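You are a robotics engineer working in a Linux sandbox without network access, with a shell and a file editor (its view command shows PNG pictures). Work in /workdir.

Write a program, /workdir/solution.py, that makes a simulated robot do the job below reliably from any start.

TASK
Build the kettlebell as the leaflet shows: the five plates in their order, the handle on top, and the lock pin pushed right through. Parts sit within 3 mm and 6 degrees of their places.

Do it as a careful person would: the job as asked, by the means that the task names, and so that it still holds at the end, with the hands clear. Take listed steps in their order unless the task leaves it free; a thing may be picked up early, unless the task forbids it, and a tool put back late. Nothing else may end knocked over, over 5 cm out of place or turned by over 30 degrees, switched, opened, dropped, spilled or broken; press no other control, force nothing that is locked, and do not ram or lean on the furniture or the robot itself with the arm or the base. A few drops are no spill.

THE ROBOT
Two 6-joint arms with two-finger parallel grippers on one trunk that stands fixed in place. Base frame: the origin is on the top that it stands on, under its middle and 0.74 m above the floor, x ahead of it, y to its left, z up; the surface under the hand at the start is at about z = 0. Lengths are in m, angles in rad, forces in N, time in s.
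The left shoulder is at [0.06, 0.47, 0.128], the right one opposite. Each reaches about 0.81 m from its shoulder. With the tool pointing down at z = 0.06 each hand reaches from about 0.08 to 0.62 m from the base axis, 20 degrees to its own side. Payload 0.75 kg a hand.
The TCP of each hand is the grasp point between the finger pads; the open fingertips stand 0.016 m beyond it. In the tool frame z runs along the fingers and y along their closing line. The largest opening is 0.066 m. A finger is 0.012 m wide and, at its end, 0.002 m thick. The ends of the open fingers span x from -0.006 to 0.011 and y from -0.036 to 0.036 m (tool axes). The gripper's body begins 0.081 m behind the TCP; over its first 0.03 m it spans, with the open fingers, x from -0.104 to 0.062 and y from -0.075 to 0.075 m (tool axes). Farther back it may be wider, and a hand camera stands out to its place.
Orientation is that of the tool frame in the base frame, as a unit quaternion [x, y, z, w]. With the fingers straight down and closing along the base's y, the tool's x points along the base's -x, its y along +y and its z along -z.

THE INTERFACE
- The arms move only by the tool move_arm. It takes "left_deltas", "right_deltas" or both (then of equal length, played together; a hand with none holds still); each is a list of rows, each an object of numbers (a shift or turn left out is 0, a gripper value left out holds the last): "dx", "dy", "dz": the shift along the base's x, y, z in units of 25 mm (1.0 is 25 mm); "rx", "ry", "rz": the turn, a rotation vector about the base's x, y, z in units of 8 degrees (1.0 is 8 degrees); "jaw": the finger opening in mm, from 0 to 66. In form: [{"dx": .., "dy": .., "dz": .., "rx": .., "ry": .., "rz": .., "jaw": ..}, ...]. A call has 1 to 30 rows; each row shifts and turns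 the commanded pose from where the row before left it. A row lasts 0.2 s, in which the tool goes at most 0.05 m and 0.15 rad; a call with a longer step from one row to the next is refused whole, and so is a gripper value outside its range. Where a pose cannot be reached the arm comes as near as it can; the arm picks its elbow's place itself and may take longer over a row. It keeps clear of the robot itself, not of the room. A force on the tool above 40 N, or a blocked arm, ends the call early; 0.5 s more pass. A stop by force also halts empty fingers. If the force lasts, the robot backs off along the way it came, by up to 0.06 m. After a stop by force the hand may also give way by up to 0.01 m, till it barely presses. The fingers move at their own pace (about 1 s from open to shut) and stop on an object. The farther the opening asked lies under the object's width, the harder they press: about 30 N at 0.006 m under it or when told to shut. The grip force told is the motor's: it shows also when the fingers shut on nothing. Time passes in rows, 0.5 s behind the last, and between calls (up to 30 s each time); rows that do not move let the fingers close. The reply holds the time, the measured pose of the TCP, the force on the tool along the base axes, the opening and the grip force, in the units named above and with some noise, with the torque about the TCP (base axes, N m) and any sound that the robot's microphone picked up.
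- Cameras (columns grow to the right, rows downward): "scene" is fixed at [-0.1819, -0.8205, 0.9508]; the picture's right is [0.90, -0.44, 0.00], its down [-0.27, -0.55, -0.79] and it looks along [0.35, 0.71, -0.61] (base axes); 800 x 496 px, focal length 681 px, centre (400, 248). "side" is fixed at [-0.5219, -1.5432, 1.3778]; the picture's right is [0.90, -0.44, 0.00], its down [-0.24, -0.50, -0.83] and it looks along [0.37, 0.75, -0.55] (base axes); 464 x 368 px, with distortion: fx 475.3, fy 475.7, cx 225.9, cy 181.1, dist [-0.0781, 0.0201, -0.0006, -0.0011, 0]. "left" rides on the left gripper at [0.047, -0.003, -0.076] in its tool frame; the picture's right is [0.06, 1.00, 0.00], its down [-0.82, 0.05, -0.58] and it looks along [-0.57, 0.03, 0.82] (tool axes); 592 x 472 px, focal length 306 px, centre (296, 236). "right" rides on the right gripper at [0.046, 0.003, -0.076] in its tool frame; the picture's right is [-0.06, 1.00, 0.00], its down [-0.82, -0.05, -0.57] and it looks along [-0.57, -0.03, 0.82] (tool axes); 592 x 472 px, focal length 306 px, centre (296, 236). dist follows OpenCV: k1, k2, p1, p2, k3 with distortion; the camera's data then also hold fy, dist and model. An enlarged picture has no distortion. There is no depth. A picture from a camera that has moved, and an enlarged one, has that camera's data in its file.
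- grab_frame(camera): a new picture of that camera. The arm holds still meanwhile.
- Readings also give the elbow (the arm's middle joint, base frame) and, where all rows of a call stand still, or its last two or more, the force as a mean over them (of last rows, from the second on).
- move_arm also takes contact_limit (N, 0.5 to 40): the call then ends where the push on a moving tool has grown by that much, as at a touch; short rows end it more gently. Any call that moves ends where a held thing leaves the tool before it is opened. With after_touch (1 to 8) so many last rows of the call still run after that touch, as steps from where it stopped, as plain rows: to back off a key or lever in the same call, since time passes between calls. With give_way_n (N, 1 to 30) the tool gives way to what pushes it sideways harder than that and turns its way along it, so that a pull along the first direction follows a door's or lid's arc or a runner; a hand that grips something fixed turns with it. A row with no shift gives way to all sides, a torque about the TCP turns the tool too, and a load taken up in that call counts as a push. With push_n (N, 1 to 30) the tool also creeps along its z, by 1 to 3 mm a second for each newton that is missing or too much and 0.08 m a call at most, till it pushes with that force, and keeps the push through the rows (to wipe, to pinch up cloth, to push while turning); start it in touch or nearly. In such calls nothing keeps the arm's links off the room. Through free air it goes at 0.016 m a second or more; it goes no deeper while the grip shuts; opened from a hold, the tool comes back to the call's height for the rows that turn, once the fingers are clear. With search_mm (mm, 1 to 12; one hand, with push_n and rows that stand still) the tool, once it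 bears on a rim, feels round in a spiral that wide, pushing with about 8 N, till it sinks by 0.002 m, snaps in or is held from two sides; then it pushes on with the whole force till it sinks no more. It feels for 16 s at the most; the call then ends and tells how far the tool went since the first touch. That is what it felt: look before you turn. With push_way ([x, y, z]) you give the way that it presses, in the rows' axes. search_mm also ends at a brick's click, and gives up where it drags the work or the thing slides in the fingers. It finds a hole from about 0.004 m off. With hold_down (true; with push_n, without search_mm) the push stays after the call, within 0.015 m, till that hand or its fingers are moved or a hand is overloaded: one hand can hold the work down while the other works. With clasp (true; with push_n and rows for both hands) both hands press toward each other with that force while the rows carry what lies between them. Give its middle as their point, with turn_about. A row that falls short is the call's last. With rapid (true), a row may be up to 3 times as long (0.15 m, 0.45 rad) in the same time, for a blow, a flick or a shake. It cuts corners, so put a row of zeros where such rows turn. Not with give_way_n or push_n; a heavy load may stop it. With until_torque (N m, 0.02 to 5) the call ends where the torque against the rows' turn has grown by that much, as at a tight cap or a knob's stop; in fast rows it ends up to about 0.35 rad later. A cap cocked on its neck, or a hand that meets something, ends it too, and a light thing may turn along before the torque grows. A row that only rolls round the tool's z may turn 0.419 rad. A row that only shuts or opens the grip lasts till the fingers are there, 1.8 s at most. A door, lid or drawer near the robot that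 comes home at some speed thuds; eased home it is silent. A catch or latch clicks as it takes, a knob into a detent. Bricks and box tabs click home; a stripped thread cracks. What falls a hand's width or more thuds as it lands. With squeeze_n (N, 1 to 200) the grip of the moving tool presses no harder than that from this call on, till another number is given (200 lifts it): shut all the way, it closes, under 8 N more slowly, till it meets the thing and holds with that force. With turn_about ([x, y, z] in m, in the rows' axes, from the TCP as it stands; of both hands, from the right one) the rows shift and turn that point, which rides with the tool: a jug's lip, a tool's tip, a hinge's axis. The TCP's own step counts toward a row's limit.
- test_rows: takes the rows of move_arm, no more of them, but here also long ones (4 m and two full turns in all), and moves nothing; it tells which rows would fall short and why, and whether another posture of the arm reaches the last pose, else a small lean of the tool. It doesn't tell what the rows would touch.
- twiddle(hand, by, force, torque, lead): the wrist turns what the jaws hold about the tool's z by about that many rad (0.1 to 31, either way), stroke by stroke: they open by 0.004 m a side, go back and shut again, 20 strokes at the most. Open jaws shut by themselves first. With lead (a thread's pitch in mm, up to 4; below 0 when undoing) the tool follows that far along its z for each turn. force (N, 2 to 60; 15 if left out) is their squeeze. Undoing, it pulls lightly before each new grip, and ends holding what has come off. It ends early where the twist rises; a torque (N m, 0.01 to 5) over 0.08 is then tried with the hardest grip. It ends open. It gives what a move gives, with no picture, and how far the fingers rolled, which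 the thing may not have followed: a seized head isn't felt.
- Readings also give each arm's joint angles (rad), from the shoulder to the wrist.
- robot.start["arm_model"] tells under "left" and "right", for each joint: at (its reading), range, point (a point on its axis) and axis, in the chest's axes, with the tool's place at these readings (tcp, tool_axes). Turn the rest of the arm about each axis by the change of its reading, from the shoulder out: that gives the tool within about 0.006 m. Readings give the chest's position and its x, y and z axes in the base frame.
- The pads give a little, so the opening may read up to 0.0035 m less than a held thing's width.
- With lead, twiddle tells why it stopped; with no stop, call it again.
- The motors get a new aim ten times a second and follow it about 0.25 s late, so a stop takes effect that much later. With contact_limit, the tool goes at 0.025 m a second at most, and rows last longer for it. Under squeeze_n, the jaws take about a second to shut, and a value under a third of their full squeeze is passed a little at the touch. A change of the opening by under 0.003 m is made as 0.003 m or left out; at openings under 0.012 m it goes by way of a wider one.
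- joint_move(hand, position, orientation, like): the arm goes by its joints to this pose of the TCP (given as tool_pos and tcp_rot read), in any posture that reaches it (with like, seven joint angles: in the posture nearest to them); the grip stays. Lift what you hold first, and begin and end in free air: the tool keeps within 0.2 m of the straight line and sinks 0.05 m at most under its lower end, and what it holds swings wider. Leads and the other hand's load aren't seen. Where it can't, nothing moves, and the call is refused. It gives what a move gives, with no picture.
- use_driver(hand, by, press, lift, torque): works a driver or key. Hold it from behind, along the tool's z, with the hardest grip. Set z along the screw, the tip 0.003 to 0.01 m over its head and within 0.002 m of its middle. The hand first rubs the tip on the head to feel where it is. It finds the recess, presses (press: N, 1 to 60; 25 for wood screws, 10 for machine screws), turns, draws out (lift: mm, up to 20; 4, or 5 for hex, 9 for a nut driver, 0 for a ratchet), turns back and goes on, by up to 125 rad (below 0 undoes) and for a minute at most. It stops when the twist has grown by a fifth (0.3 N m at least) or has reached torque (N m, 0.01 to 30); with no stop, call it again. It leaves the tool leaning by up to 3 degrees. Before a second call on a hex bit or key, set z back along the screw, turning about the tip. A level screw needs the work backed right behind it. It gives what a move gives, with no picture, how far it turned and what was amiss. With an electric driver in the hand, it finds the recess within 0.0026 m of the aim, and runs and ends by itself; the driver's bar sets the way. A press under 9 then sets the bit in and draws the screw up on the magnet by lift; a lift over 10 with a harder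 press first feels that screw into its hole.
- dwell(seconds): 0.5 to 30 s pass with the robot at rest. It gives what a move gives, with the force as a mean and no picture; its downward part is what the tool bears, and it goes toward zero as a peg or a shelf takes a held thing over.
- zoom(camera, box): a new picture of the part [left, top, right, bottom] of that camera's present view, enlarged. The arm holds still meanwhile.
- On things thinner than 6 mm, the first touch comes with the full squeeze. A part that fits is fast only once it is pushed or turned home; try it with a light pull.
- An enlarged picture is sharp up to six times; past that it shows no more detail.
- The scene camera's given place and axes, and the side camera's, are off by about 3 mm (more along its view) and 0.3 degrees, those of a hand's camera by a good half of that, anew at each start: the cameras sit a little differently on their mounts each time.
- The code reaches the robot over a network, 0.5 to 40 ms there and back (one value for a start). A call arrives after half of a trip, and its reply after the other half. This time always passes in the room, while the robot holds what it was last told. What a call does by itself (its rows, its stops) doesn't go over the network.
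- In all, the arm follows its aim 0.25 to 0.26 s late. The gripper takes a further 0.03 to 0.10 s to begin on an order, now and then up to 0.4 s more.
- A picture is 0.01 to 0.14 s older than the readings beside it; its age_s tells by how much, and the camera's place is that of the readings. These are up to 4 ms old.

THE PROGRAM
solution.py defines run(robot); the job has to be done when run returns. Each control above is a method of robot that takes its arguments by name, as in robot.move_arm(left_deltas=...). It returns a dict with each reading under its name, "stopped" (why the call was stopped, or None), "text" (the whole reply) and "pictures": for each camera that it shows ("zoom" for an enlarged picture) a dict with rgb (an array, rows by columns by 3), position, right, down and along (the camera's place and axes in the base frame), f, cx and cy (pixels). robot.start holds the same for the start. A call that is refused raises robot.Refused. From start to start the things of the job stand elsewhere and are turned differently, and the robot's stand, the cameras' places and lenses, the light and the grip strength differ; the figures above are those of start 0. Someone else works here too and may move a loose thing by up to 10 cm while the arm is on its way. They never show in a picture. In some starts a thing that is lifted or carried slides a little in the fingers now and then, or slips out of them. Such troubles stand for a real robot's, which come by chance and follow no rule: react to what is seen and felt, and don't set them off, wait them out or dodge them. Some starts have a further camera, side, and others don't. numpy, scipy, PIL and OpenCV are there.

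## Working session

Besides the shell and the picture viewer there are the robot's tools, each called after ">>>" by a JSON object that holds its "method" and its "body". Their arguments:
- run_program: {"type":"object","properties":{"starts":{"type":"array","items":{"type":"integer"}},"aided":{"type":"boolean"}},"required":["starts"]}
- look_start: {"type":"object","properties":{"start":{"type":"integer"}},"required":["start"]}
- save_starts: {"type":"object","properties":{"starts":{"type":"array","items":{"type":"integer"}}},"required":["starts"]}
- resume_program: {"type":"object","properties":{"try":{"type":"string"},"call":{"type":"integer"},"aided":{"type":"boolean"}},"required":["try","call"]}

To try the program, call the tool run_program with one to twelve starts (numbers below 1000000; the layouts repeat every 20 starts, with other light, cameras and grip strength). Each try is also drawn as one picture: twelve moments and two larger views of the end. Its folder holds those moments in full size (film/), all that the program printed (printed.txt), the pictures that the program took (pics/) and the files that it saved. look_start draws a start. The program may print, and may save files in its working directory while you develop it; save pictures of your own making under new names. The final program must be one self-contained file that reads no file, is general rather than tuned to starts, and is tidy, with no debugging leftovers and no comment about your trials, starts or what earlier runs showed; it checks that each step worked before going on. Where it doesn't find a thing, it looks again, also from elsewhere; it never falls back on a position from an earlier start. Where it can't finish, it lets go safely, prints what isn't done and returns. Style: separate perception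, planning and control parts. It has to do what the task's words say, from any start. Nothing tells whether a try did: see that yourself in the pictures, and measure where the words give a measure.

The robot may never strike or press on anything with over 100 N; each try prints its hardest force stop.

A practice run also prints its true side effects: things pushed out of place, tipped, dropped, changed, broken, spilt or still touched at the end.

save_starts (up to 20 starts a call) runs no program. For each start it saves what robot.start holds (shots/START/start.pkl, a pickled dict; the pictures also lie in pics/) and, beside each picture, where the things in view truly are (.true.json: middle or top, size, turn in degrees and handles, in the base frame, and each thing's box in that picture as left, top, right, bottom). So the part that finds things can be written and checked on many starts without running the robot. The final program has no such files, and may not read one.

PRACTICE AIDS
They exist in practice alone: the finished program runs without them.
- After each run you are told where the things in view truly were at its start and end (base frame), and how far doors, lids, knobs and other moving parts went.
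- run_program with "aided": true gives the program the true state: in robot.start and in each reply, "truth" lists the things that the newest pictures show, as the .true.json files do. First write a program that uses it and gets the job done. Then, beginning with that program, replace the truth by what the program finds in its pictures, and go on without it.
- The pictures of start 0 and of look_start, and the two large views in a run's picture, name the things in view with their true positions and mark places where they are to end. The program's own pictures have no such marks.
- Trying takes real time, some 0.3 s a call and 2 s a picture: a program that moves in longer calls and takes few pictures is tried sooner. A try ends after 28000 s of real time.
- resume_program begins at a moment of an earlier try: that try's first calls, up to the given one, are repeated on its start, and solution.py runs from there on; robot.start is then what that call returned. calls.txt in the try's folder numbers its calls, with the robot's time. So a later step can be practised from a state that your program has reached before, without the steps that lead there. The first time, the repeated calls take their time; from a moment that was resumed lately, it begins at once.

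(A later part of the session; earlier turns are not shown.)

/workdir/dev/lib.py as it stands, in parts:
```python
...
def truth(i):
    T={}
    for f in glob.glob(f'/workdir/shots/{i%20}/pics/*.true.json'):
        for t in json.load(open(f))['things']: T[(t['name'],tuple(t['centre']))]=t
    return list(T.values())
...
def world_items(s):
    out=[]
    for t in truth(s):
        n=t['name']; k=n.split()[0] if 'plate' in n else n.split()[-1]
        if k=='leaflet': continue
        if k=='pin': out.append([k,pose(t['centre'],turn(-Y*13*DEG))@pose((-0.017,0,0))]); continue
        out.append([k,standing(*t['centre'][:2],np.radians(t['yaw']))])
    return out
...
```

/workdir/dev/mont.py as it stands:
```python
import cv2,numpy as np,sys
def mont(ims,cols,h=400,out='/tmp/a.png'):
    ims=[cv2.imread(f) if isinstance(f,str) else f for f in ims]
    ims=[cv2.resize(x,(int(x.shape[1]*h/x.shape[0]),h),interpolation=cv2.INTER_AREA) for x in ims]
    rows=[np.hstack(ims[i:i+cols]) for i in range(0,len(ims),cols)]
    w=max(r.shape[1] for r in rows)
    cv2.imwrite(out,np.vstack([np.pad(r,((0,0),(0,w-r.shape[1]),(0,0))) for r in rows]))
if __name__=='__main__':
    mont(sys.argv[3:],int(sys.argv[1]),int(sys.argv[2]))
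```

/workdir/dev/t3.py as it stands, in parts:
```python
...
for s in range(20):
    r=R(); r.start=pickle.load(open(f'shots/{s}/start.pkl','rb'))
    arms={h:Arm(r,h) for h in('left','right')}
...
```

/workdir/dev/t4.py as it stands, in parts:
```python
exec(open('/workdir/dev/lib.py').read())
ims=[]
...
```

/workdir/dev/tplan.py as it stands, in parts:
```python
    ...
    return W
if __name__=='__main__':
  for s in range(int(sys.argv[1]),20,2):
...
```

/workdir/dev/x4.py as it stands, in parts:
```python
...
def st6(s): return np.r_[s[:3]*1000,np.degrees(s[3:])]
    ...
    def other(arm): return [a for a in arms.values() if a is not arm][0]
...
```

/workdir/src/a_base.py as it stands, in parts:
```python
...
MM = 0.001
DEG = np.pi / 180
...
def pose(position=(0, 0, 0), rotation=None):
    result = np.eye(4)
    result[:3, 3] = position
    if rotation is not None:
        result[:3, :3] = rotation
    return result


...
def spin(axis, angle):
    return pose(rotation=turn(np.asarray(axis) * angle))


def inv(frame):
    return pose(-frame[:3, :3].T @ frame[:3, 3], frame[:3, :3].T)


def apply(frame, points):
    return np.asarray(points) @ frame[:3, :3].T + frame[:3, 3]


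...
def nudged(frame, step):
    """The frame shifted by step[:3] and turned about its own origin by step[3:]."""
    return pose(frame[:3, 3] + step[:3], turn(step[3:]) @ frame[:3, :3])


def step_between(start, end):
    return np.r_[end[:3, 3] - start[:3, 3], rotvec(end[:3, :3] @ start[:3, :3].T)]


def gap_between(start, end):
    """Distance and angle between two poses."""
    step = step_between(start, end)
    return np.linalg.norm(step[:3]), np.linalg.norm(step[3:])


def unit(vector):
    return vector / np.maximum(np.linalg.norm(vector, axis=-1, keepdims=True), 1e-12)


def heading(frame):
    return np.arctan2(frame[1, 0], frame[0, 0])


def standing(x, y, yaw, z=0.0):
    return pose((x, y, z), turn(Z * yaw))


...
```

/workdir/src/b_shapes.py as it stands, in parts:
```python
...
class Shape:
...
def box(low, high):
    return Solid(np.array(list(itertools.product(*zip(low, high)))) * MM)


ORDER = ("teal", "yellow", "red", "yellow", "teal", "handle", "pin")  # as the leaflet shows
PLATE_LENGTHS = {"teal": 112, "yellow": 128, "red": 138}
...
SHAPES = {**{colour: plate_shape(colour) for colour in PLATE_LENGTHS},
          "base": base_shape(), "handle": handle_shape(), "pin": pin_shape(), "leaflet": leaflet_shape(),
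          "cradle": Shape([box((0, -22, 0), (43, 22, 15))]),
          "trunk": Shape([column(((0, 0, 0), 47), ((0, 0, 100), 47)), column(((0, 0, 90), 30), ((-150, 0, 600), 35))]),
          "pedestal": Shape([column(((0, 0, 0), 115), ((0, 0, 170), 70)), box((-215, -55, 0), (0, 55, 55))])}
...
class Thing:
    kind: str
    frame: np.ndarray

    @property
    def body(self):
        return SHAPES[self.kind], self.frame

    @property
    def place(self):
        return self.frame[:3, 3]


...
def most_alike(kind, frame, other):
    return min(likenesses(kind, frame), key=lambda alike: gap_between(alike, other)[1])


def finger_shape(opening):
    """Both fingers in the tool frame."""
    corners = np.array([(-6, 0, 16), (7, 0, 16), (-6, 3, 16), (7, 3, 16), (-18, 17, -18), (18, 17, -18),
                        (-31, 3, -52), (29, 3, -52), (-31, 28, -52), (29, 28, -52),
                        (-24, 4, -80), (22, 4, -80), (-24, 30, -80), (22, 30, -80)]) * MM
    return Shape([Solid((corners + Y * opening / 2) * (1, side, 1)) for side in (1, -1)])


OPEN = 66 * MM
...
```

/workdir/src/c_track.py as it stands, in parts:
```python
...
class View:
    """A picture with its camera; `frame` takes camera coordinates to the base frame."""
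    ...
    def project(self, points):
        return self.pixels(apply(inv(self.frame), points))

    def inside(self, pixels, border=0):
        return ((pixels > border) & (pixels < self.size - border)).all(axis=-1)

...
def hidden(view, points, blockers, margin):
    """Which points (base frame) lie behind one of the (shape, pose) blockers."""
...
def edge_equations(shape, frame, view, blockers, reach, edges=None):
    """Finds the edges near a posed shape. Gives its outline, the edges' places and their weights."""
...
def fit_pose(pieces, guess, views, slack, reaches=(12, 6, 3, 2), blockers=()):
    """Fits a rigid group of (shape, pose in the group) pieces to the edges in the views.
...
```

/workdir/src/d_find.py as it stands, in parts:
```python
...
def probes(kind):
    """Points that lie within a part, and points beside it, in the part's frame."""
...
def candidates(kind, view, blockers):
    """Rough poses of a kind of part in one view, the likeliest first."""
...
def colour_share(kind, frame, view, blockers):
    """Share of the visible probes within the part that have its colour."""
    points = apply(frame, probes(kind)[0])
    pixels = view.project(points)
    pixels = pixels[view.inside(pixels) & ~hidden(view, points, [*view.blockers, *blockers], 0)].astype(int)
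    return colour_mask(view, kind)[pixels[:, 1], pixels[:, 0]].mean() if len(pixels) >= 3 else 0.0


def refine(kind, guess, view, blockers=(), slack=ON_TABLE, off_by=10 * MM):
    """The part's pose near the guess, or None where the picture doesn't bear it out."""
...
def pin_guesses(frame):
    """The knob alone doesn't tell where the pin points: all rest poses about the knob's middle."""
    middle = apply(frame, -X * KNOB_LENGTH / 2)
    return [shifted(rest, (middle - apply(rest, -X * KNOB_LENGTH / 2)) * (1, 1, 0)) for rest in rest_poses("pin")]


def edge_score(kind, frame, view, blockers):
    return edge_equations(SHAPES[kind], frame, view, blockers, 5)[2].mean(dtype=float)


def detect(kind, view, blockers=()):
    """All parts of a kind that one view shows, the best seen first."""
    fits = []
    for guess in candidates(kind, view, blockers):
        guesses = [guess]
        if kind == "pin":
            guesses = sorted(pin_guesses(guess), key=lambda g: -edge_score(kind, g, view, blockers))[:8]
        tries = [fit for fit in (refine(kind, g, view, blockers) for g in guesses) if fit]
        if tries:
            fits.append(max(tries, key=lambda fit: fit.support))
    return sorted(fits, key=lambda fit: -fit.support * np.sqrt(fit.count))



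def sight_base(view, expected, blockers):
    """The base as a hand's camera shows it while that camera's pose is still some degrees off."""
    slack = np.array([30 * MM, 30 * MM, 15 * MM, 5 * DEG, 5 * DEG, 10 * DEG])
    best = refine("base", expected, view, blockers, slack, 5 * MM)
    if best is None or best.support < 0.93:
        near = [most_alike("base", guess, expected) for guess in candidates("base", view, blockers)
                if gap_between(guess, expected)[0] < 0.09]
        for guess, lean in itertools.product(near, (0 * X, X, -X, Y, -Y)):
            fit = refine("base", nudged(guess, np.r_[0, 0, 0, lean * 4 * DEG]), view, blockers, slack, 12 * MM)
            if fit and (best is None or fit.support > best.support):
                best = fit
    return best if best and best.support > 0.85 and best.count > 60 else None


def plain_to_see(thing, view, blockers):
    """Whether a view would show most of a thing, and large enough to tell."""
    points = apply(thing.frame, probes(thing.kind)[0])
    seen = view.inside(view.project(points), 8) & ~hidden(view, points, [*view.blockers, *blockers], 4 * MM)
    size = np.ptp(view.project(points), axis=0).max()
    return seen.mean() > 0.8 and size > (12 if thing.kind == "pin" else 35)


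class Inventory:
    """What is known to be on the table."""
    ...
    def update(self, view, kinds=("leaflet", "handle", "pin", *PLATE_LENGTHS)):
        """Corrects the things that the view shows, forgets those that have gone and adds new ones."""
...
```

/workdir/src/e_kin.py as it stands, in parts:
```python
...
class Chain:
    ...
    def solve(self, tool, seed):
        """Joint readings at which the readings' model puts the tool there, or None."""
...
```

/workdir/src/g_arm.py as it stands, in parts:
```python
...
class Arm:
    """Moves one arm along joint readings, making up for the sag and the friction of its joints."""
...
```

View /tmp/a.png

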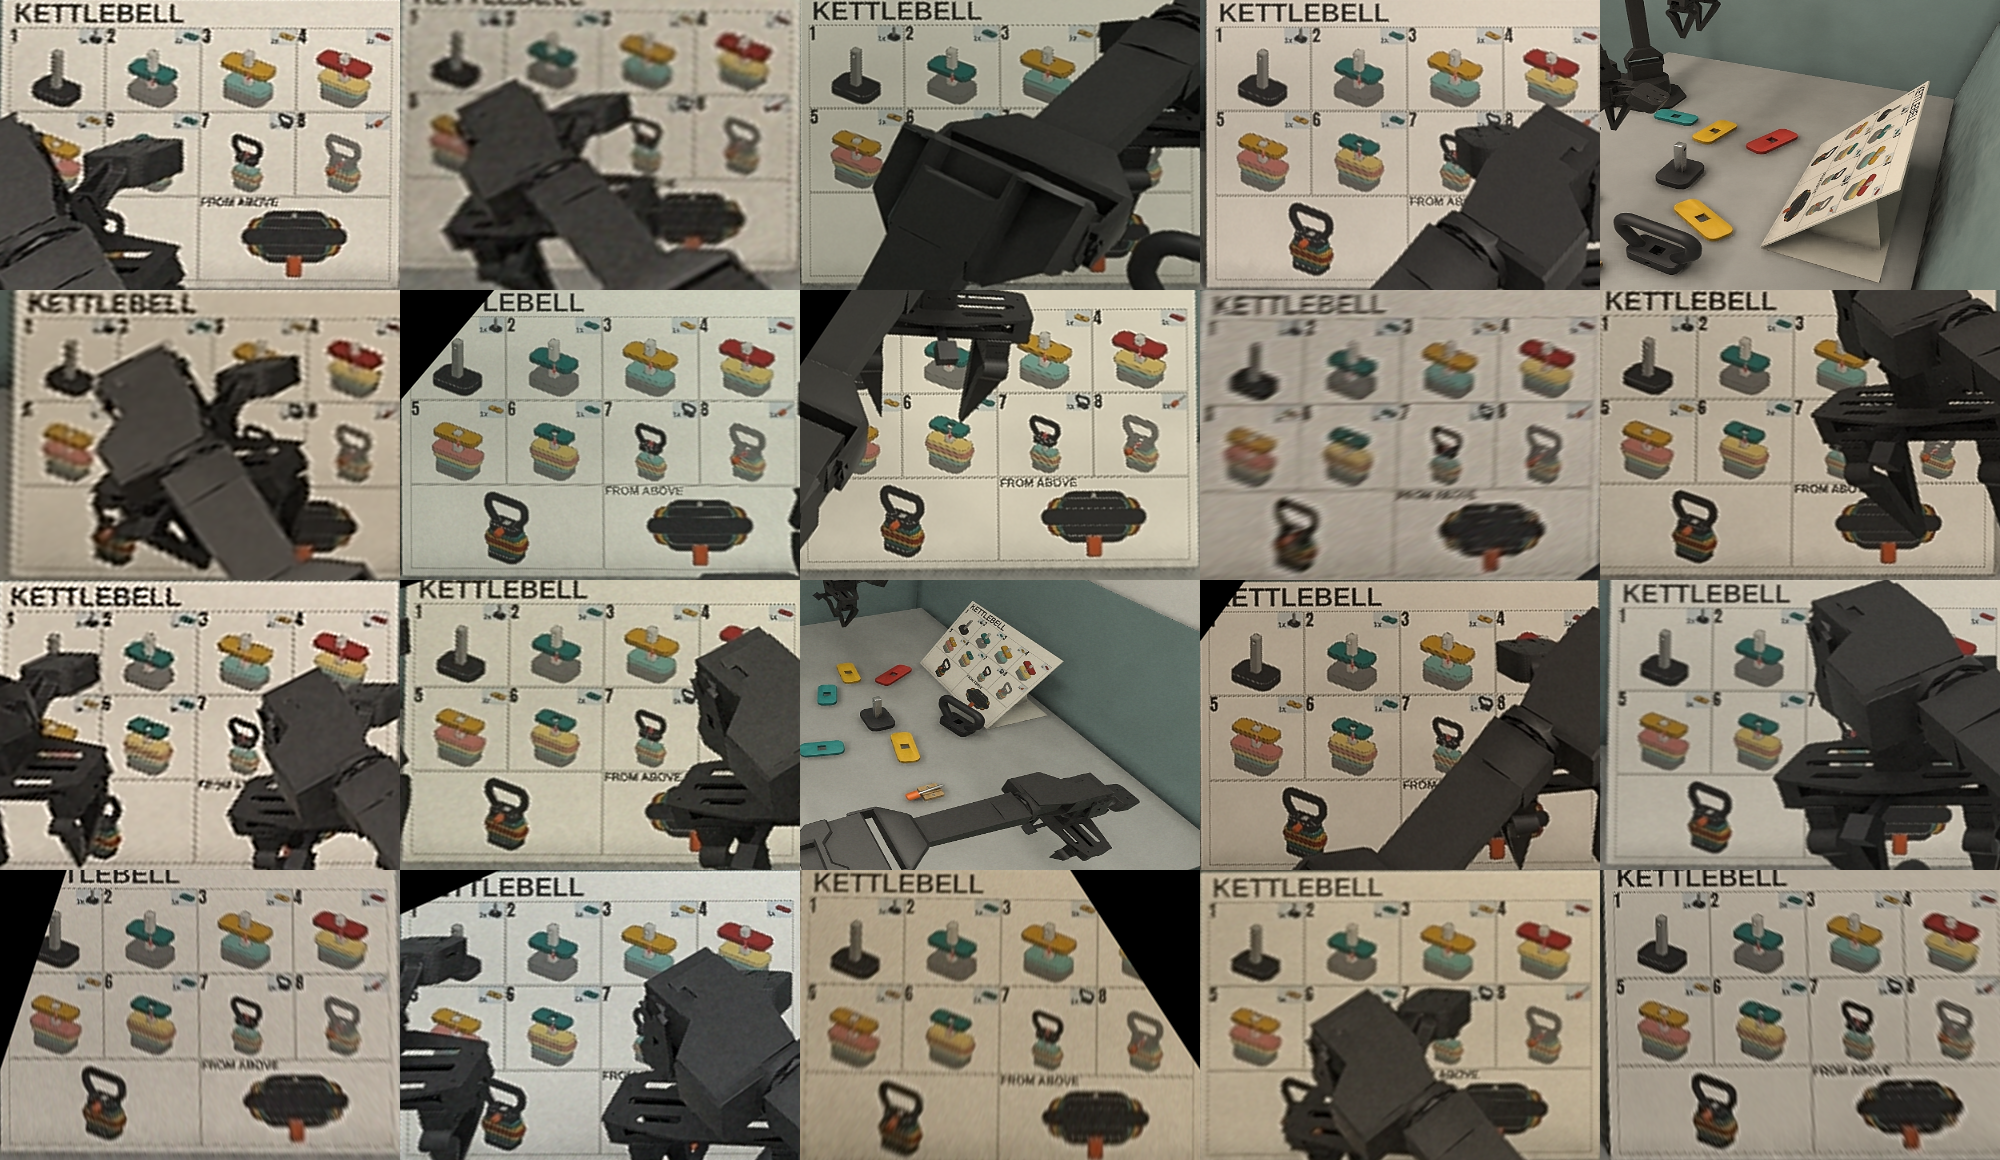

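```bash
cd /workdir && export OMP_NUM_THREADS=1 && cat > dev/tinv.py <<'EOF'
exec(open('/workdir/dev/lib.py').read())
import time
class R: pass
def mkview(d):
    F=d['frame']; return View(dict(right=F[:3,0],down=F[:3,1],along=F[:3,2],position=F[:3,3],f=d['f'],cx=d['centre'][0],cy=d['centre'][1],rgb=d['rgb']))
def truth_all(s):
    W=[Thing(k,T) for k,T in world_items(s)]
    W+=[Thing('leaflet',standing(*t['centre'][:2],np.radians(t['yaw']+90))@pose((-.096,0,0))) for t in truth(s) if t['name']=='leaflet']
    return W
def report(I,W):
    out=[]
    for t in I.loose:
        c=[w for w in W if w.kind==t.kind]
        if not c: out.append(f'{t.kind[:3]}?{t.place[:2]}'); continue
        w=min(c,key=lambda w:np.linalg.norm(w.place-t.place)); d,a=gap_between(most_alike(t.kind,t.frame,w.frame),w.frame)
        out.append(f'{t.kind[:3]} {d*1000:.0f}/{a/DEG:.0f}')
    return ' | '.join(out)
def load(s):
    D=pickle.load(open(f'runs/012_start{s}/views.pkl','rb')); sc=pickle.load(open(f'runs/012_start{s}/scene.pkl','rb'))[0]
    r=R(); r.start=pickle.load(open(f'shots/{s}/start.pkl','rb')); arms=[Arm(r,h) for h in('left','right')]
    for a,q,e in zip(arms,sc['q'],D['errors']): a.q=q; a.chain.errors=e
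    scene=mkview(sc); scene.blockers=[b for a in arms for b in a.bodies]
    V=[]
    for d in D['views']:
        v=mkview(d); v.blockers=[(finger_shape(OPEN),d['tool'])]+arms[1-d['arm']].bodies; V.append(v)
    return D,arms,scene,V
if __name__=='__main__':
  for s in map(int,sys.argv[1:]):
    D,arms,scene,V=load(s); W=truth_all(s)
    I=Inventory([a.chain.shoulder for a in arms]); I.base=Thing('base',D['base'])
    t=time.time(); I.update(scene); print(s,'scene',report(I,W),'%.1fs'%(time.time()-t))
    for v in V:
        t=time.time(); I.update(v); print('    ',report(I,W),'%.1fs'%(time.time()-t))
EOF
(python3 dev/tinv.py 0 1 2 4 5 > /tmp/o1 &  python3 dev/tinv.py 7 8 11 12 14 > /tmp/o2; wait); cat /tmp/o1 /tmp/o2 | awk 'NR>0' | cut -c1-150
```

```text
0 scene lea 13/1 | tea 4/2 | tea 4/2 | yel 4/1 | red 4/1 1.8s
     lea 13/1 | tea 10/1 | tea 8/1 | yel 4/1 | red 4/1 | han 7/2 0.6s
     lea 13/1 | tea 10/1 | tea 8/1 | yel 12/1 | red 4/1 | han 4/1 | pin 17/20 | yel 4/1 1.6s
     lea 13/1 | tea 10/1 | tea 8/1 | yel 15/1 | red 4/1 | han 4/1 | pin 17/20 | yel 7/1 0.1s
     lea 13/1 | tea 13/2 | tea 18/1 | yel 15/1 | red 4/1 | han 4/1 | pin 17/20 | yel 7/1 0.1s
     lea 13/1 | tea 9/1 | tea 8/1 | yel 15/1 | red 16/2 | han 4/1 | pin 17/20 | yel 7/1 0.2s
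     lea 13/1 | tea 9/1 | tea 8/1 | yel 15/1 | red 16/2 | han 4/1 | pin 17/20 | yel 7/1 0.0s
     lea 13/1 | tea 9/1 | tea 8/1 | yel 15/1 | red 16/1 | han 4/1 | pin 17/20 | yel 7/1 0.1s
     lea 13/1 | tea 9/1 | tea 8/1 | yel 16/2 | red 16/1 | han 4/1 | pin 17/20 | yel 7/1 0.1s
     lea 13/1 | tea 17/1 | tea 8/1 | yel 23/1 | red 16/1 | han 9/2 | pin 17/20 | yel 7/1 0.2s
     lea 13/1 | tea 10/1 | tea 8/1 | yel 16/2 | red 16/1 | han 9/2 | pin 17/20 | yel 7/1 0.1s
     lea 13/1 | tea 10/1 | tea 8/1 | yel 15/2 | red 16/1 | han 9/2 | pin 17/20 | yel 6/1 0.1s
     lea 13/1 | tea 14/1 | tea 8/2 | yel 15/2 | red 23/2 | han 9/2 | pin 17/20 | yel 6/1 0.2s
     lea 13/1 | tea 14/1 | tea 9/2 | yel 15/2 | red 21/2 | han 9/2 | pin 17/20 | yel 6/2 0.3s
     lea 13/1 | tea 15/1 | tea 14/2 | yel 15/2 | red 21/2 | han 9/2 | pin 17/20 | yel 6/2 0.2s
1 scene han 25/1 | pin 22/1 | tea 28/5 | tea 26/3 | yel 33/4 | red 33/3 2.8s
     han 25/1 | tea 28/5 | tea 26/3 | yel 33/4 | red 33/3 | pin 5/1 | yel 2/1 2.4s
     han 25/1 | tea 28/5 | yel 33/4 | red 33/3 | pin 5/1 | yel 2/1 | tea 11/1 0.8s
     han 25/1 | tea 28/5 | yel 33/4 | red 33/3 | pin 12/2 | yel 7/1 | tea 3/0 | lea 6/0 0.8s
     han 25/1 | tea 28/5 | yel 33/4 | red 33/3 | pin 12/2 | yel 5/1 | tea 3/0 | lea 6/0 0.1s
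     tea 28/5 | pin 12/2 | yel 4/1 | tea 4/1 | lea 6/0 0.4s
     tea 28/5 | pin 12/2 | yel 10/1 | tea 4/1 | lea 6/0 | han 8/0 | yel 3/0 | red 3/0 1.1s
     pin 12/2 | yel 8/1 | tea 4/1 | lea 6/0 | han 7/1 | yel 3/1 | red 3/0 | tea 4/0 0.4s
     pin 12/2 | yel 8/1 | tea 4/1 | lea 6/0 | han 7/1 | yel 3/1 | red 6/0 | tea 4/0 0.1s
     pin 12/2 | yel 8/1 | tea 5/0 | lea 6/0 | han 7/1 | yel 3/1 | red 6/0 | tea 9/0 0.1s
     pin 12/2 | yel 8/1 | tea 5/0 | lea 6/0 | han 7/1 | yel 7/1 | red 9/1 | tea 4/1 0.2s
     pin 12/2 | yel 8/1 | tea 5/0 | lea 6/0 | han 7/1 | yel 4/0 | red 9/1 | tea 4/1 0.1s
     pin 12/2 | yel 8/1 | tea 5/0 | lea 6/0 | han 7/1 | yel 3/0 | red 9/1 | tea 3/0 0.1s
     pin 12/2 | yel 1/1 | tea 5/0 | lea 6/0 | han 7/1 | yel 8/1 | red 11/1 | tea 8/1 0.2s
     pin 12/2 | yel 1/1 | tea 5/0 | lea 6/0 | han 7/1 | yel 4/0 | red 11/1 | tea 4/1 0.1s
2 scene lea 15/1 | han 14/0 | pin 15/23 | tea 10/1 | tea 12/1 | yel 13/1 | red 9/1 3.0s
     lea 15/1 | han 14/0 | pin 14/22 | tea 10/1 | tea 8/1 | yel 13/1 | red 4/1 0.2s
     lea 15/1 | han 14/0 | pin 14/22 | tea 10/1 | tea 12/1 | yel 13/1 | red 4/0 0.2s
     lea 15/1 | han 14/0 | pin 14/22 | tea 10/1 | tea 7/0 | yel 11/1 | red 7/1 0.2s
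     lea 15/1 | han 14/0 | pin 15/19 | tea 10/1 | tea 7/0 | yel 11/1 | red 6/1 | yel 7/1 0.3s
     lea 15/1 | han 6/0 | pin 15/19 | tea 10/1 | tea 5/0 | yel 11/1 | red 6/1 | yel 7/1 0.2s
     lea 15/1 | han 6/0 | pin 15/19 | tea 10/1 | tea 7/0 | yel 16/1 | red 5/1 | yel 2/1 0.2s
     lea 15/1 | han 6/0 | pin 20/17 | tea 10/1 | tea 7/0 | yel 16/0 | red 5/1 | yel 3/1 0.2s
     lea 15/1 | han 6/0 | pin 20/17 | tea 10/1 | tea 7/0 | yel 6/1 | red 5/1 | yel 3/1 0.1s
     lea 15/1 | han 10/1 | pin 20/17 | tea 20/0 | tea 6/1 | yel 6/1 | red 17/1 | yel 3/1 0.3s
     lea 15/1 | han 13/1 | pin 20/17 | tea 20/0 | tea 6/1 | yel 6/1 | red 17/1 | yel 17/1 0.2s
     lea 15/1 | han 13/1 | pin 20/17 | tea 7/0 | tea 5/1 | yel 6/1 | red 17/1 | yel 17/1 0.1s
     lea 15/1 | han 14/2 | pin 20/17 | tea 7/0 | tea 5/1 | yel 6/1 | red 8/2 | yel 8/1 0.2s
     lea 15/1 | han 14/2 | pin 20/17 | tea 7/0 | tea 5/1 | yel 6/1 | red 6/2 | yel 8/1 0.1s
     lea 15/1 | han 14/2 | pin 20/17 | tea 7/0 | tea 8/1 | yel 8/1 | red 6/2 | yel 19/2 0.2s
4 scene lea?[0.57 0.19] | han 6/1 | pin 2/3 | tea 6/0 | tea 8/0 | yel 6/0 | yel 7/1 | red 6/0 3.5s
     lea?[0.57 0.19] | han 6/1 | pin 2/3 | tea 8/1 | tea 8/0 | yel 13/1 | yel 7/1 | red 6/0 0.1s
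     lea?[0.57 0.19] | han 13/1 | pin 2/3 | tea 8/1 | tea 8/0 | yel 22/0 | yel 9/0 | red 6/0 0.2s
     lea?[0.57 0.19] | han 13/1 | tea 8/1 | tea 8/0 | yel 11/0 | yel 10/0 | red 6/0 1.3s
     lea?[0.57 0.19] | han 13/1 | tea 8/1 | tea 8/0 | yel 14/1 | yel 10/0 | red 6/0 | pin 7/13 1.9s
     lea?[0.57 0.19] | han 13/1 | tea 9/2 | tea 8/0 | yel 14/1 | yel 10/0 | red 6/0 | pin 7/13 0.1s
     lea?[0.57 0.19] | han 13/1 | tea 8/1 | tea 8/0 | yel 29/3 | yel 10/0 | red 6/0 | pin 7/13 0.1s
     lea?[0.57 0.19] | han 9/1 | tea 8/1 | tea 8/0 | yel 29/3 | yel 15/1 | red 18/1 | pin 7/13 0.2s
     lea?[0.57 0.19] | han 9/1 | tea 8/1 | tea 8/0 | yel 29/3 | yel 15/1 | red 30/1 | pin 7/13 0.1s
     lea?[0.57 0.19] | han 9/1 | tea 8/1 | tea 16/1 | yel 29/3 | yel 15/1 | red 30/1 | pin 7/13 0.1s
     lea?[0.57 0.19] | han 9/1 | tea 8/1 | tea 13/1 | yel 25/1 | red 30/1 | pin 7/13 | yel 10/1 0.4s
     lea?[0.57 0.19] | han 9/1 | tea 8/1 | tea 13/1 | yel 25/1 | red 20/1 | pin 7/13 | yel 10/1 0.1s
     lea?[0.57 0.19] | han 9/1 | tea 8/1 | tea 13/1 | yel 25/1 | red 20/1 | pin 7/13 | yel 10/1 0.0s
     lea?[0.57 0.19] | han 10/1 | tea 11/1 | tea 13/1 | yel 25/1 | red 20/1 | pin 7/13 | yel 10/1 0.2s
     lea?[0.57 0.19] | han 10/1 | tea 8/1 | tea 13/1 | yel 25/1 | red 20/1 | pin 7/13 | yel 10/1 0.1s
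5 scene lea 10/0 | han 11/0 | tea 9/1 | tea 11/5 | yel 15/3 | red 14/1 2.1s
     lea 10/0 | han 11/0 | tea 11/1 | tea 8/1 | yel 15/3 | red 14/1 0.2s
     lea 10/0 | han 11/0 | tea 7/1 | tea 8/1 | yel 5/1 | red 14/1 | pin 17/15 | yel 7/0 1.5s
     lea 10/0 | han 11/0 | tea 7/1 | tea 10/1 | yel 8/1 | red 8/2 | pin 17/15 | yel 8/1 0.2s
     lea 10/0 | han 5/0 | tea 7/1 | tea 10/1 | yel 8/1 | red 6/2 | pin 17/15 | yel 8/1 0.2s
     lea 10/0 | han 10/0 | tea 7/1 | tea 7/1 | yel 8/1 | red 6/2 | pin 17/15 | yel 15/1 0.2s
     lea 10/0 | han 10/0 | tea 7/1 | tea 7/1 | yel 7/1 | red 6/2 | pin 17/15 | yel 6/1 0.1s
     lea 10/0 | han 10/0 | tea 7/1 | tea 6/1 | yel 7/1 | red 6/2 | pin 17/15 | yel 10/1 0.2s
     lea 10/0 | han 10/0 | tea 7/1 | tea 6/1 | yel 10/1 | red 6/2 | pin 17/15 | yel 10/1 0.1s
     lea 10/0 | han 10/0 | tea 8/1 | tea 6/1 | yel 10/2 | red 6/2 | yel 10/1 | pin 9/13 0.8s
     lea 10/0 | han 10/0 | tea 7/1 | tea 11/2 | yel 15/1 | red 6/2 | yel 10/1 | pin 9/13 0.2s
     lea 10/0 | han 10/0 | tea 7/1 | tea 25/2 | yel 20/1 | red 6/2 | yel 7/1 | pin 9/13 0.2s
     lea 10/0 | han 10/0 | tea 14/1 | tea 25/2 | yel 20/1 | red 7/2 | yel 7/1 | pin 9/13 0.1s
     lea 10/0 | han 10/0 | tea 14/1 | tea 10/1 | yel 20/1 | red 7/2 | yel 7/1 | pin 9/13 0.1s
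     lea 10/0 | han 10/0 | tea 14/1 | tea 8/1 | yel 20/1 | red 7/2 | yel 7/1 | pin 9/13 0.1s
7 scene lea 15/1 | han 16/1 | tea 12/1 | tea 12/1 | yel 13/0 | yel 15/1 | red 11/0 3.5s
     lea 15/1 | han 16/1 | tea 12/1 | tea 12/1 | yel 13/0 | yel 15/1 | red 11/0 0.1s
     lea 15/1 | tea 12/1 | yel 13/0 | yel 15/1 | red 11/0 | han 14/0 | pin 22/7 | tea 21/1 2.8s
     lea 15/1 | tea 12/1 | yel 13/0 | yel 15/1 | red 7/2 | han 12/0 | pin 22/7 | tea 21/1 0.2s
     lea 15/1 | tea 12/1 | yel 13/0 | red 7/2 | han 12/0 | pin 22/7 | tea 21/1 | yel 10/1 0.4s
     lea 15/1 | tea 12/1 | yel 13/0 | red 7/2 | han 12/0 | pin 22/7 | tea 21/1 | yel 12/1 0.1s
     lea 15/1 | yel 5/1 | red 7/2 | han 12/0 | pin 22/7 | tea 9/2 | yel 9/1 | tea 13/0 0.4s
     lea 15/1 | yel 5/1 | red 4/1 | han 14/0 | pin 22/7 | tea 8/1 | yel 12/1 | tea 13/0 0.3s
8 scene lea 7/1 | han 9/1 | pin 3/7 | tea 2/1 | yel 8/1 | red 4/1 3.4s
     lea 7/1 | han 9/1 | pin 3/7 | tea 2/1 | yel 8/1 | red 4/1 | tea 4/1 | yel 3/1 0.3s
     lea 7/1 | han 9/1 | pin 3/7 | tea 2/1 | yel 5/1 | red 4/1 | tea 4/1 | yel 10/1 0.1s
     lea 7/1 | han 9/1 | pin 3/7 | tea 5/0 | yel 8/1 | red 4/1 | tea 7/1 | yel 3/2 0.2s
     lea 7/1 | han 8/0 | pin 3/7 | tea 5/0 | yel 4/1 | red 4/1 | tea 5/1 | yel 3/2 0.2s
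     lea 7/1 | han 3/0 | pin 3/7 | tea 5/0 | yel 4/1 | red 4/1 | tea 5/1 | yel 3/2 0.1s
     lea 7/1 | han 3/0 | pin 2/4 | tea 7/0 | yel 11/1 | red 6/1 | tea 5/1 | yel 3/2 0.2s
     lea 7/1 | han 3/0 | pin 2/4 | tea 7/0 | yel 11/1 | red 7/1 | tea 5/1 | yel 2/1 0.1s
     lea 7/1 | han 3/0 | pin 2/4 | tea 7/0 | yel 11/1 | red 4/1 | tea 5/1 | yel 2/1 0.1s
     lea 7/1 | han 3/0 | pin 2/4 | tea 7/0 | yel 11/1 | red 4/1 | tea 14/1 | yel 2/1 0.1s
     lea 7/1 | han 3/0 | pin 2/4 | tea 7/0 | yel 29/1 | red 9/2 | tea 15/2 | yel 2/1 0.1s
     lea 7/1 | han 3/0 | pin 2/4 | tea 7/0 | yel 11/1 | red 9/2 | tea 8/3 | yel 4/2 0.1s
     lea 7/1 | han 3/0 | pin 2/4 | tea 5/1 | yel 11/1 | red 10/2 | tea 8/3 | yel 4/2 0.1s
     lea 7/1 | han 3/0 | pin 2/4 | tea 5/1 | yel 11/1 | red 10/2 | tea 9/2 | yel 4/2 0.1s
     lea 7/1 | han 3/0 | pin 2/4 | tea 5/1 | yel 22/1 | red 10/2 | tea 9/2 | yel 2/2 0.2s
11 scene lea 23/1 | han 10/1 | pin 11/13 | tea 10/1 | tea 9/1 | yel 11/1 | yel 11/1 | red 11/1 2.0s
     lea 23/1 | han 10/1 | pin 11/13 | tea 10/1 | tea 9/1 | yel 11/1 | yel 11/1 | red 11/1 0.0s
     lea 23/1 | han 9/1 | pin 11/13 | tea 10/1 | tea 9/1 | yel 10/1 | yel 11/1 | red 11/1 0.1s
     lea 23/1 | han 9/1 | pin 11/13 | tea 10/1 | tea 9/1 | yel 4/1 | yel 6/1 | red 11/1 0.1s
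     lea 23/1 | han 9/1 | pin 11/13 | tea 10/1 | tea 10/1 | yel 4/1 | yel 6/1 | red 7/1 0.1s
     lea 23/1 | han 9/1 | pin 11/13 | tea 5/1 | tea 3/1 | yel 4/1 | yel 6/1 | red 7/1 0.2s
     lea 23/1 | han 8/1 | pin 11/13 | tea 5/1 | tea 3/1 | yel 4/1 | yel 6/1 | red 4/0 0.2s
     lea 23/1 | han 5/1 | pin 11/13 | tea 5/1 | tea 3/1 | yel 3/1 | yel 9/1 | red 5/0 0.3s
     lea 23/1 | han 5/1 | pin 11/13 | tea 3/0 | tea 3/1 | yel 3/1 | yel 9/1 | red 5/0 0.1s
     lea 23/1 | han 5/1 | pin 11/13 | tea 10/0 | tea 3/1 | yel 3/1 | yel 9/1 | red 9/0 0.1s
     lea 23/1 | han 5/1 | pin 11/13 | tea 7/0 | tea 3/1 | yel 3/1 | yel 19/1 | red 9/0 0.2s
     lea 23/1 | han 5/1 | pin 11/13 | tea 13/1 | tea 3/1 | yel 3/1 | yel 19/1 | red 8/1 0.1s
     lea 23/1 | han 5/1 | pin 11/13 | tea 13/1 | tea 3/1 | yel 3/1 | yel 19/1 | red 20/1 0.2s
     lea 23/1 | han 5/1 | pin 11/13 | tea 13/1 | tea 4/0 | yel 4/1 | yel 17/1 | red 20/1 0.2s
     lea 23/1 | han 5/1 | pin 11/13 | tea 13/1 | tea 4/0 | yel 4/1 | yel 17/1 | red 21/1 0.2s
12 scene han 40/101 | tea 6/1 | tea 6/1 | yel 7/1 | yel 6/1 | red 10/2 2.9s
     tea 4/1 | tea 6/1 | yel 7/1 | yel 6/1 | red 10/2 | han 2/0 2.0s
     tea 4/1 | tea 2/1 | yel 2/0 | yel 9/1 | red 10/2 | han 6/0 | lea?[0.61 0.18] 1.8s
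     tea 4/1 | tea 9/0 | yel 2/0 | yel 1/1 | red 10/2 | han 6/0 | lea?[0.61 0.18] 0.2s
     tea 13/1 | tea 9/0 | yel 2/0 | yel 1/1 | red 10/2 | han 6/0 | lea?[0.61 0.18] | pin 10/7 1.3s
     tea 3/1 | tea 9/0 | yel 2/0 | yel 1/1 | red 10/1 | han 6/0 | lea?[0.61 0.18] | pin 10/7 0.1s
     tea 3/1 | tea 9/0 | yel 2/0 | yel 1/1 | red 10/1 | han 3/0 | lea?[0.61 0.18] | pin 10/7 0.1s
     tea 3/1 | tea 9/0 | yel 2/0 | yel 1/1 | red 13/1 | han 3/0 | lea?[0.61 0.18] | pin 10/7 0.2s
     tea 3/1 | tea 12/1 | yel 8/0 | yel 2/2 | red 13/1 | han 3/0 | lea?[0.61 0.18] | pin 10/7 0.2s
     tea 3/0 | tea 12/1 | yel 8/0 | yel 2/2 | red 13/1 | han 3/0 | lea?[0.61 0.18] | pin 10/7 0.2s
     tea 3/0 | tea 11/1 | yel 8/0 | yel 2/2 | red 19/1 | han 4/1 | lea?[0.61 0.18] | pin 10/7 0.2s
     tea 3/0 | tea 7/1 | yel 9/1 | yel 1/2 | red 19/1 | han 4/0 | lea?[0.61 0.18] | pin 10/7 0.3s
     tea 3/0 | tea 17/1 | yel 9/1 | yel 1/2 | red 17/1 | han 4/0 | lea?[0.61 0.18] | pin 10/7 0.2s
     tea 5/1 | tea 17/1 | yel 9/1 | yel 1/2 | red 14/6 | han 3/0 | lea?[0.61 0.18] | pin 10/7 0.2s
     tea 5/1 | tea 17/1 | yel 9/1 | yel 1/1 | red 14/6 | han 3/0 | lea?[0.61 0.18] | pin 10/7 0.1s
14 scene lea 15/2 | han 10/0 | pin 11/14 | tea 11/1 | tea 10/1 | yel 10/1 | yel 9/1 | red 7/1 2.6s
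     lea 15/2 | han 10/0 | pin 11/14 | tea 6/1 | tea 10/1 | yel 10/1 | yel 9/1 | red 5/1 0.1s
     lea 15/2 | han 10/0 | pin 11/14 | tea 6/1 | tea 10/1 | yel 10/1 | yel 9/1 | red 15/1 0.1s
     lea 15/2 | han 8/0 | pin 11/14 | tea 6/1 | tea 10/1 | yel 10/1 | yel 9/1 | red 13/2 0.1s
     lea 15/2 | han 7/0 | tea 6/1 | tea 10/1 | yel 10/1 | yel 11/1 | red 8/1 | pin 9/13 0.7s
     lea 15/2 | han 7/0 | tea 6/1 | tea 9/1 | yel 10/1 | yel 11/1 | red 9/1 | pin 9/13 0.1s
     lea 15/2 | han 7/0 | tea 6/1 | tea 7/1 | yel 10/1 | yel 11/1 | red 9/1 | pin 9/13 0.1s
     lea 15/2 | han 7/0 | tea 6/1 | tea 13/1 | yel 10/1 | yel 11/1 | red 7/1 | pin 9/13 0.1s
     lea 15/2 | han 6/1 | tea 6/1 | tea 13/1 | yel 11/1 | yel 11/1 | red 7/1 | pin 9/13 0.2s
     lea 15/2 | han 7/1 | tea 6/1 | tea 18/0 | yel 11/1 | yel 11/1 | red 7/1 | pin 9/13 0.2s
     lea 15/2 | han 7/1 | tea 6/1 | tea 11/0 | yel 10/1 | yel 11/1 | red 7/1 | pin 9/13 0.2s
     lea 15/2 | han 7/1 | tea 6/1 | tea 11/0 | yel 9/1 | yel 11/1 | red 7/1 | pin 9/13 0.2s
     lea 15/2 | han 7/1 | tea 6/0 | tea 16/0 | yel 17/1 | yel 11/1 | red 7/1 | pin 9/13 0.1s
     lea 15/2 | han 7/1 | tea 6/0 | tea 14/0 | yel 17/1 | yel 11/1 | red 10/1 | pin 9/13 0.1s
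     lea 15/2 | han 7/1 | tea 6/1 | tea 14/0 | yel 17/1 | yel 6/0 | red 10/2 | pin 9/13 0.1s/workdir/src/d_find.py:155: RuntimeWarning: Mean of empty slice.
  return edge_equations(SHAPES[kind], frame, view, blockers, 5)[2].mean(dtype=float)
numpy/_core/_methods.py:144: RuntimeWarning: invalid value encountered in scalar divide
  ret = ret.dtype.type(ret / rcount)
/workdir/src/d_find.py:155: RuntimeWarning: Mean of empty slice.
  return edge_equations(SHAPES[kind], frame, view, blockers, 5)[2].mean(dtype=float)
numpy/_core/_methods.py:144: RuntimeWarning: invalid value encountered in scalar divide
  ret = ret.dtype.type(ret / rcount)
```

```bash
cd /workdir && export OMP_NUM_THREADS=1 && python3 - <<'EOF'
exec(open('/workdir/dev/lib.py').read())
for s in range(20):
    T=truth(s); b=[t for t in T if 'base' in t['name']]; p=[t for t in T if 'pin' in t['name']]; l=[t for t in T if 'leaf' in t['name']]
    print(s,[(t['centre'][:2],t['yaw']) for t in b],[(t['centre'],t['yaw']) for t in p],[(t['centre'][:2],t['yaw']) for t in l])
print(p)
EOF
cat runs/012_start7/calls.txt | head -5
```

```text
0 [([0.346, 0.13], -90.0)] [([0.332, -0.2, 0.021], -90.0)] [([0.694, 0.149], -89.0)]
1 [([0.346, -0.02], -90.0)] [([0.332, -0.35, 0.021], -90.0)] [([0.68, 0.057], -94.0)]
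2 [([0.296, -0.02], -90.0)] [([0.282, -0.35, 0.021], -90.0)] [([0.645, 0.04], -90.0)]
3 [([0.346, 0.03], -90.0)] [([0.332, -0.3, 0.021], -90.0)] [([0.68, 0.107], -90.0)]
4 [([0.346, 0.13], -90.0)] [([0.332, -0.2, 0.021], -90.0)] []
5 [([0.296, 0.08], -90.0)] [([0.282, -0.25, 0.021], -90.0)] [([0.6, 0.199], -90.0)]
6 [([0.296, 0.03], -90.0)] [([0.282, -0.3, 0.021], -90.0)] [([0.643, 0.119], -87.0)]
7 [([0.196, 0.08], -90.0)] [([0.182, -0.25, 0.021], -90.0)] [([0.51, 0.22], -80.0)]
8 [([0.246, 0.08], -90.0)] [([0.232, -0.25, 0.021], -90.0)] [([0.562, 0.187], -89.0)]
9 [([0.346, 0.13], -90.0)] [([0.332, -0.2, 0.021], -90.0)] [([0.663, 0.261], -88.0)]
10 [([0.296, 0.03], -90.0)] [([0.282, -0.3, 0.021], -90.0)] [([0.618, 0.162], -89.0)]
11 [([0.346, 0.13], -90.0)] [([0.332, -0.2, 0.021], -90.0)] [([0.662, 0.293], -89.0)]
12 [([0.346, 0.13], -90.0)] [([0.332, -0.2, 0.021], -90.0)] []
13 [([0.246, 0.08], -90.0)] [([0.232, -0.25, 0.021], -90.0)] [([0.595, 0.111], -92.0)]
14 [([0.346, 0.13], -90.0)] [([0.332, -0.2, 0.021], -90.0)] [([0.689, 0.2], -91.0)]
15 [([0.346, -0.02], -90.0)] [([0.332, -0.35, 0.021], -90.0)] [([0.696, 0.104], -91.0)]
16 [([0.296, 0.08], -90.0)] [([0.282, -0.25, 0.021], -90.0)] [([0.634, 0.14], -90.0)]
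17 [([0.296, 0.03], -90.0)] [([0.282, -0.3, 0.021], -90.0)] [([0.621, -0.015], -88.0)]
18 [([0.296, 0.08], -90.0)] [([0.282, -0.25, 0.021], -90.0)] [([0.631, 0.108], -89.0)]
19 [([0.346, 0.03], -90.0)] [([0.332, -0.3, 0.021], -90.0)] [([0.688, 0.036], -94.0)]
[{'name': 'lock pin', 'centre': [0.332, -0.3, 0.021], 'size': [0.022, 0.022, 0.094], 'yaw': -90.0, 'tilt': 103, 'foot_top_z': [-0.001, 0.042]}]
1 4.6 s move_arm
2 5.2 s grab_frame
3 5.3 s grab_frame
4 5.3 s grab_frame
5 14.0 s move_arm
```

```bash
cd /workdir && export OMP_NUM_THREADS=1 && python3 - <<'EOF'
p='src/b_shapes.py'; s=open(p).read()
s=s.replace('''    kind: str
    frame: np.ndarray

    @property
    def body''','''    kind: str
    frame: np.ndarray
    doubt: float = 0.0  # how far off its place may be

    @property
    def body''')
s=s.replace('''          "cradle": Shape([box((0, -22, 0), (43, 22, 15))]),''','''          "cradle": Shape([box((0, -22, 0), (43, 22, 15))]), "fence": Shape([box((0, -900, 0), (300, 900, 300))]),''')
open(p,'w').write(s)

p='src/d_find.py'; s=open(p).read()
s=s[:s.index('def edge_score')]+'''def edge_score(kind, frame, view, blockers):
    weights = edge_equations(SHAPES[kind], frame, view, blockers, 5)[2]
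    return weights.sum() / max(len(weights), 1)


def best_fit(kind, guesses, view, blockers, **options):
    fits = [refine(kind, guess, view, blockers, **options) for guess in guesses]
    return max(filter(None, fits), key=lambda fit: fit.support, default=None)


def detect(kind, view, blockers, known=()):
    """All parts of a kind that one view shows, the best seen first. known: poses to try as well."""
    fits = [refine(kind, guess, view, blockers) for guess in known]
    for guess in candidates(kind, view, blockers):
        guesses = [guess]
        if kind == "pin":
            guesses = sorted(pin_guesses(guess), key=lambda g: -edge_score(kind, g, view, blockers))[:8]
        fits.append(best_fit(kind, guesses, view, blockers))
    return sorted(filter(None, fits), key=lambda fit: -fit.support * np.sqrt(fit.count))


def sight_base(view, expected, blockers):
    """The base as a hand's camera shows it while that camera's pose is still some degrees off."""
    slack = np.array([30 * MM, 30 * MM, 15 * MM, 5 * DEG, 5 * DEG, 10 * DEG])
    best = refine("base", expected, view, blockers, slack, 5 * MM)
    if best is None or best.support < 0.93:
        near = [most_alike("base", guess, expected) for guess in candidates("base", view, blockers)
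                if gap_between(guess, expected)[0] < 0.09]
        leaning = [nudged(guess, np.r_[0, 0, 0, lean * 4 * DEG]) for guess in near for lean in (0 * X, X, -X, Y, -Y)]
        again = best_fit("base", leaning, view, blockers, slack=slack, off_by=12 * MM)
        best = max(filter(None, (best, again)), key=lambda fit: fit.support, default=None)
    return best if best and best.support > 0.85 and best.count > 60 else None


def plain_to_see(thing, view, blockers):
    """Whether a view would show most of a thing, and large enough to tell."""
    points = apply(thing.frame, probes(thing.kind)[0])
    seen = view.inside(view.project(points), 8) & ~hidden(view, points, [*view.blockers, *blockers], 4 * MM)
    size = np.ptp(view.project(points), axis=0).max()
    return seen.mean() > 0.8 and size > (12 if thing.kind == "pin" else 35)


def doubt_at(view, place):
    """How far off a view may locate a thing on the table."""
    ray = place - view.frame[:3, 3]
    return 0.015 * (ray @ ray) / abs(ray[2])


class Inventory:
    """What is known to be on the table."""

    def __init__(self, shoulders):
        self.base, self.loose, self.built = None, [], []
        self.fixtures = [Thing("trunk", np.eye(4))] + [Thing("pedestal", pose(at * (1, 1, 0))) for at in shoulders]

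    @property
    def kettlebell(self):
        return [self.base, *self.built] if self.base else []

    def bodies(self, but=None):
        return [thing.body for thing in self.fixtures + self.loose + self.kettlebell if thing is not but]

    def of_kind(self, kind):
        return [thing for thing in self.loose if thing.kind == kind]

    def lacks(self, kind):
        wanted = ORDER[len(self.built):].count(kind) if kind in ORDER else 1
        return len(self.of_kind(kind)) < wanted

    def outdated(self, thing, view):
        """Whether a view tells better where a thing is, or shows that it has gone."""
        others = self.bodies(thing)
        if thing.kind == "leaflet" or not plain_to_see(thing, view, others):
            return False
        return (doubt_at(view, thing.place) < max(thing.doubt, 8 * MM)
                or colour_share(thing.kind, thing.frame, view, others) < 0.3)

    def update(self, view, kinds=("leaflet", "handle", "pin", *PLATE_LENGTHS)):
        """Corrects the things that the view shows, forgets those that have gone and adds new ones."""
        for kind in kinds:
            outdated = [thing for thing in self.of_kind(kind) if self.outdated(thing, view)]
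            self.loose = [thing for thing in self.loose if thing not in outdated]
            if self.lacks(kind):
                for fit in detect(kind, view, self.bodies(), [thing.frame for thing in outdated]):
                    self.admit(Thing(kind, fit.frame, doubt_at(view, fit.frame[:3, 3])))

    def admit(self, thing):
        known = self.of_kind(thing.kind)
        if self.lacks(thing.kind) and all(np.linalg.norm(thing.place - other.place) > 0.04 for other in known):
            self.loose.append(thing)
            if thing.kind == "pin" and thing.frame[2, 0] > 0.15:
                cradle = Thing("cradle", standing(*thing.place[:2], heading(thing.frame)))
                self.fixtures = [other for other in self.fixtures if other.kind != "cradle"] + [cradle]


# ----------------------------------------------------------------------------------------------
# Perception: where a part is against the kettlebell
# ----------------------------------------------------------------------------------------------

ARM_SLACK = np.r_[[1.0 * MM] * 3, [0.3 * DEG] * 3]
GRIP_SLACK = np.r_[[5 * MM] * 3, [5 * DEG] * 3]


def carried_over(spread, lever):
    """The covariance of a rigid step, as it shows at a point that far from its origin."""
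    shift = np.eye(6)
    shift[:3, 3:] = np.cross(np.eye(3), lever).T
    return shift @ spread @ shift.T


def slipped_poses(frame, tool):
    """Poses into which a held part may have slid between the fingers."""
    held = inv(tool) @ frame
    return [tool @ pose(shift) @ spin(Y, swing * DEG) @ held
            for shift in (0 * X, 6 * MM * Z, 10 * MM * X, -10 * MM * X) for swing in (0, 12, -12, 28, -28)]


def sight_part(thing, view, kettlebell, others, tool=None):
    """A part's pose as a view shows it, with the camera's pose taken from the kettlebell where that shows."""
    base = kettlebell[0].frame
    pieces = [(SHAPES[piece.kind], inv(base) @ piece.frame) for piece in kettlebell]
    reach = max(3.0, 3 * MM * view.f / np.linalg.norm(base[:3, 3] - view.frame[:3, 3]))
    anchor = fit_pose(pieces, base, [view], 2 * ARM_SLACK, np.round(np.geomspace(reach, 2, 4)), [thing.body, *others])
    move, spread = np.eye(4), np.diag(ARM_SLACK ** 2)
    if anchor.support > 0.7 and anchor.count > 150:
        ray = unit(thing.place - view.frame[:3, 3])
        move, spread = anchor.frame @ inv(base), carried_over(anchor.spread, thing.place - base[:3, 3])
        spread[:3, :3] += np.outer(ray, ray) * (0.8 * MM) ** 2
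    blockers = [(shape, move @ piece) for shape, piece in (p.body for p in kettlebell)] + others
    fit = refine(thing.kind, move @ thing.frame, view, blockers, GRIP_SLACK, 4 * MM)
    if (fit is None or fit.support < 0.85) and tool is not None:
        guesses = slipped_poses(move @ thing.frame, tool) + ([fit.frame] if fit else [])
        fit = best_fit(thing.kind, guesses, view, blockers, slack=GRIP_SLACK, off_by=6 * MM)
    if fit:
        fit.frame = inv(move) @ fit.frame
        fit.spread = fit.spread + spread + np.diag(np.r_[[0.15 * MM] * 3, [0.1 * DEG] * 3] ** 2)
        log('      sight', thing.kind, 'anchor %.2f %d' % (anchor.support, anchor.count), st6(step_between(base, anchor.frame)), 'part %.2f %d' % (fit.support, fit.count), st6(step_between(thing.frame, fit.frame)), 'sd', st6(np.sqrt(np.diag(fit.spread))))  # dev
    return fit


def blend(fits):
    """The pose that several fits of it agree on best."""
    first, weights = fits[0].frame, [np.linalg.inv(fit.spread) for fit in fits]
    pull = sum(weight @ step_between(first, fit.frame) for weight, fit in zip(weights, fits))
    return nudged(first, np.linalg.solve(sum(weights), pull))
'''
open(p,'w').write(s)
EOF
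grep -n "best_seat\|Seat\b\|Seat(" src/f_plan.py
```

```text
175:class Seat:
189:        return Seat(base @ pose(Z * height), -Z * (POST_TOP + 25 * MM - height))
193:    return Seat(frame, across * (SHAFT_LENGTH + 12 * MM))
202:    seat: Seat
227:def best_seat(space, kind, seat, grasp):
229:    seats = [Seat(frame, seat.way) for frame in likenesses(kind, seat.frame)]
246:                placing, target = best_seat(at_seat, thing.kind, seat, grasp)
```

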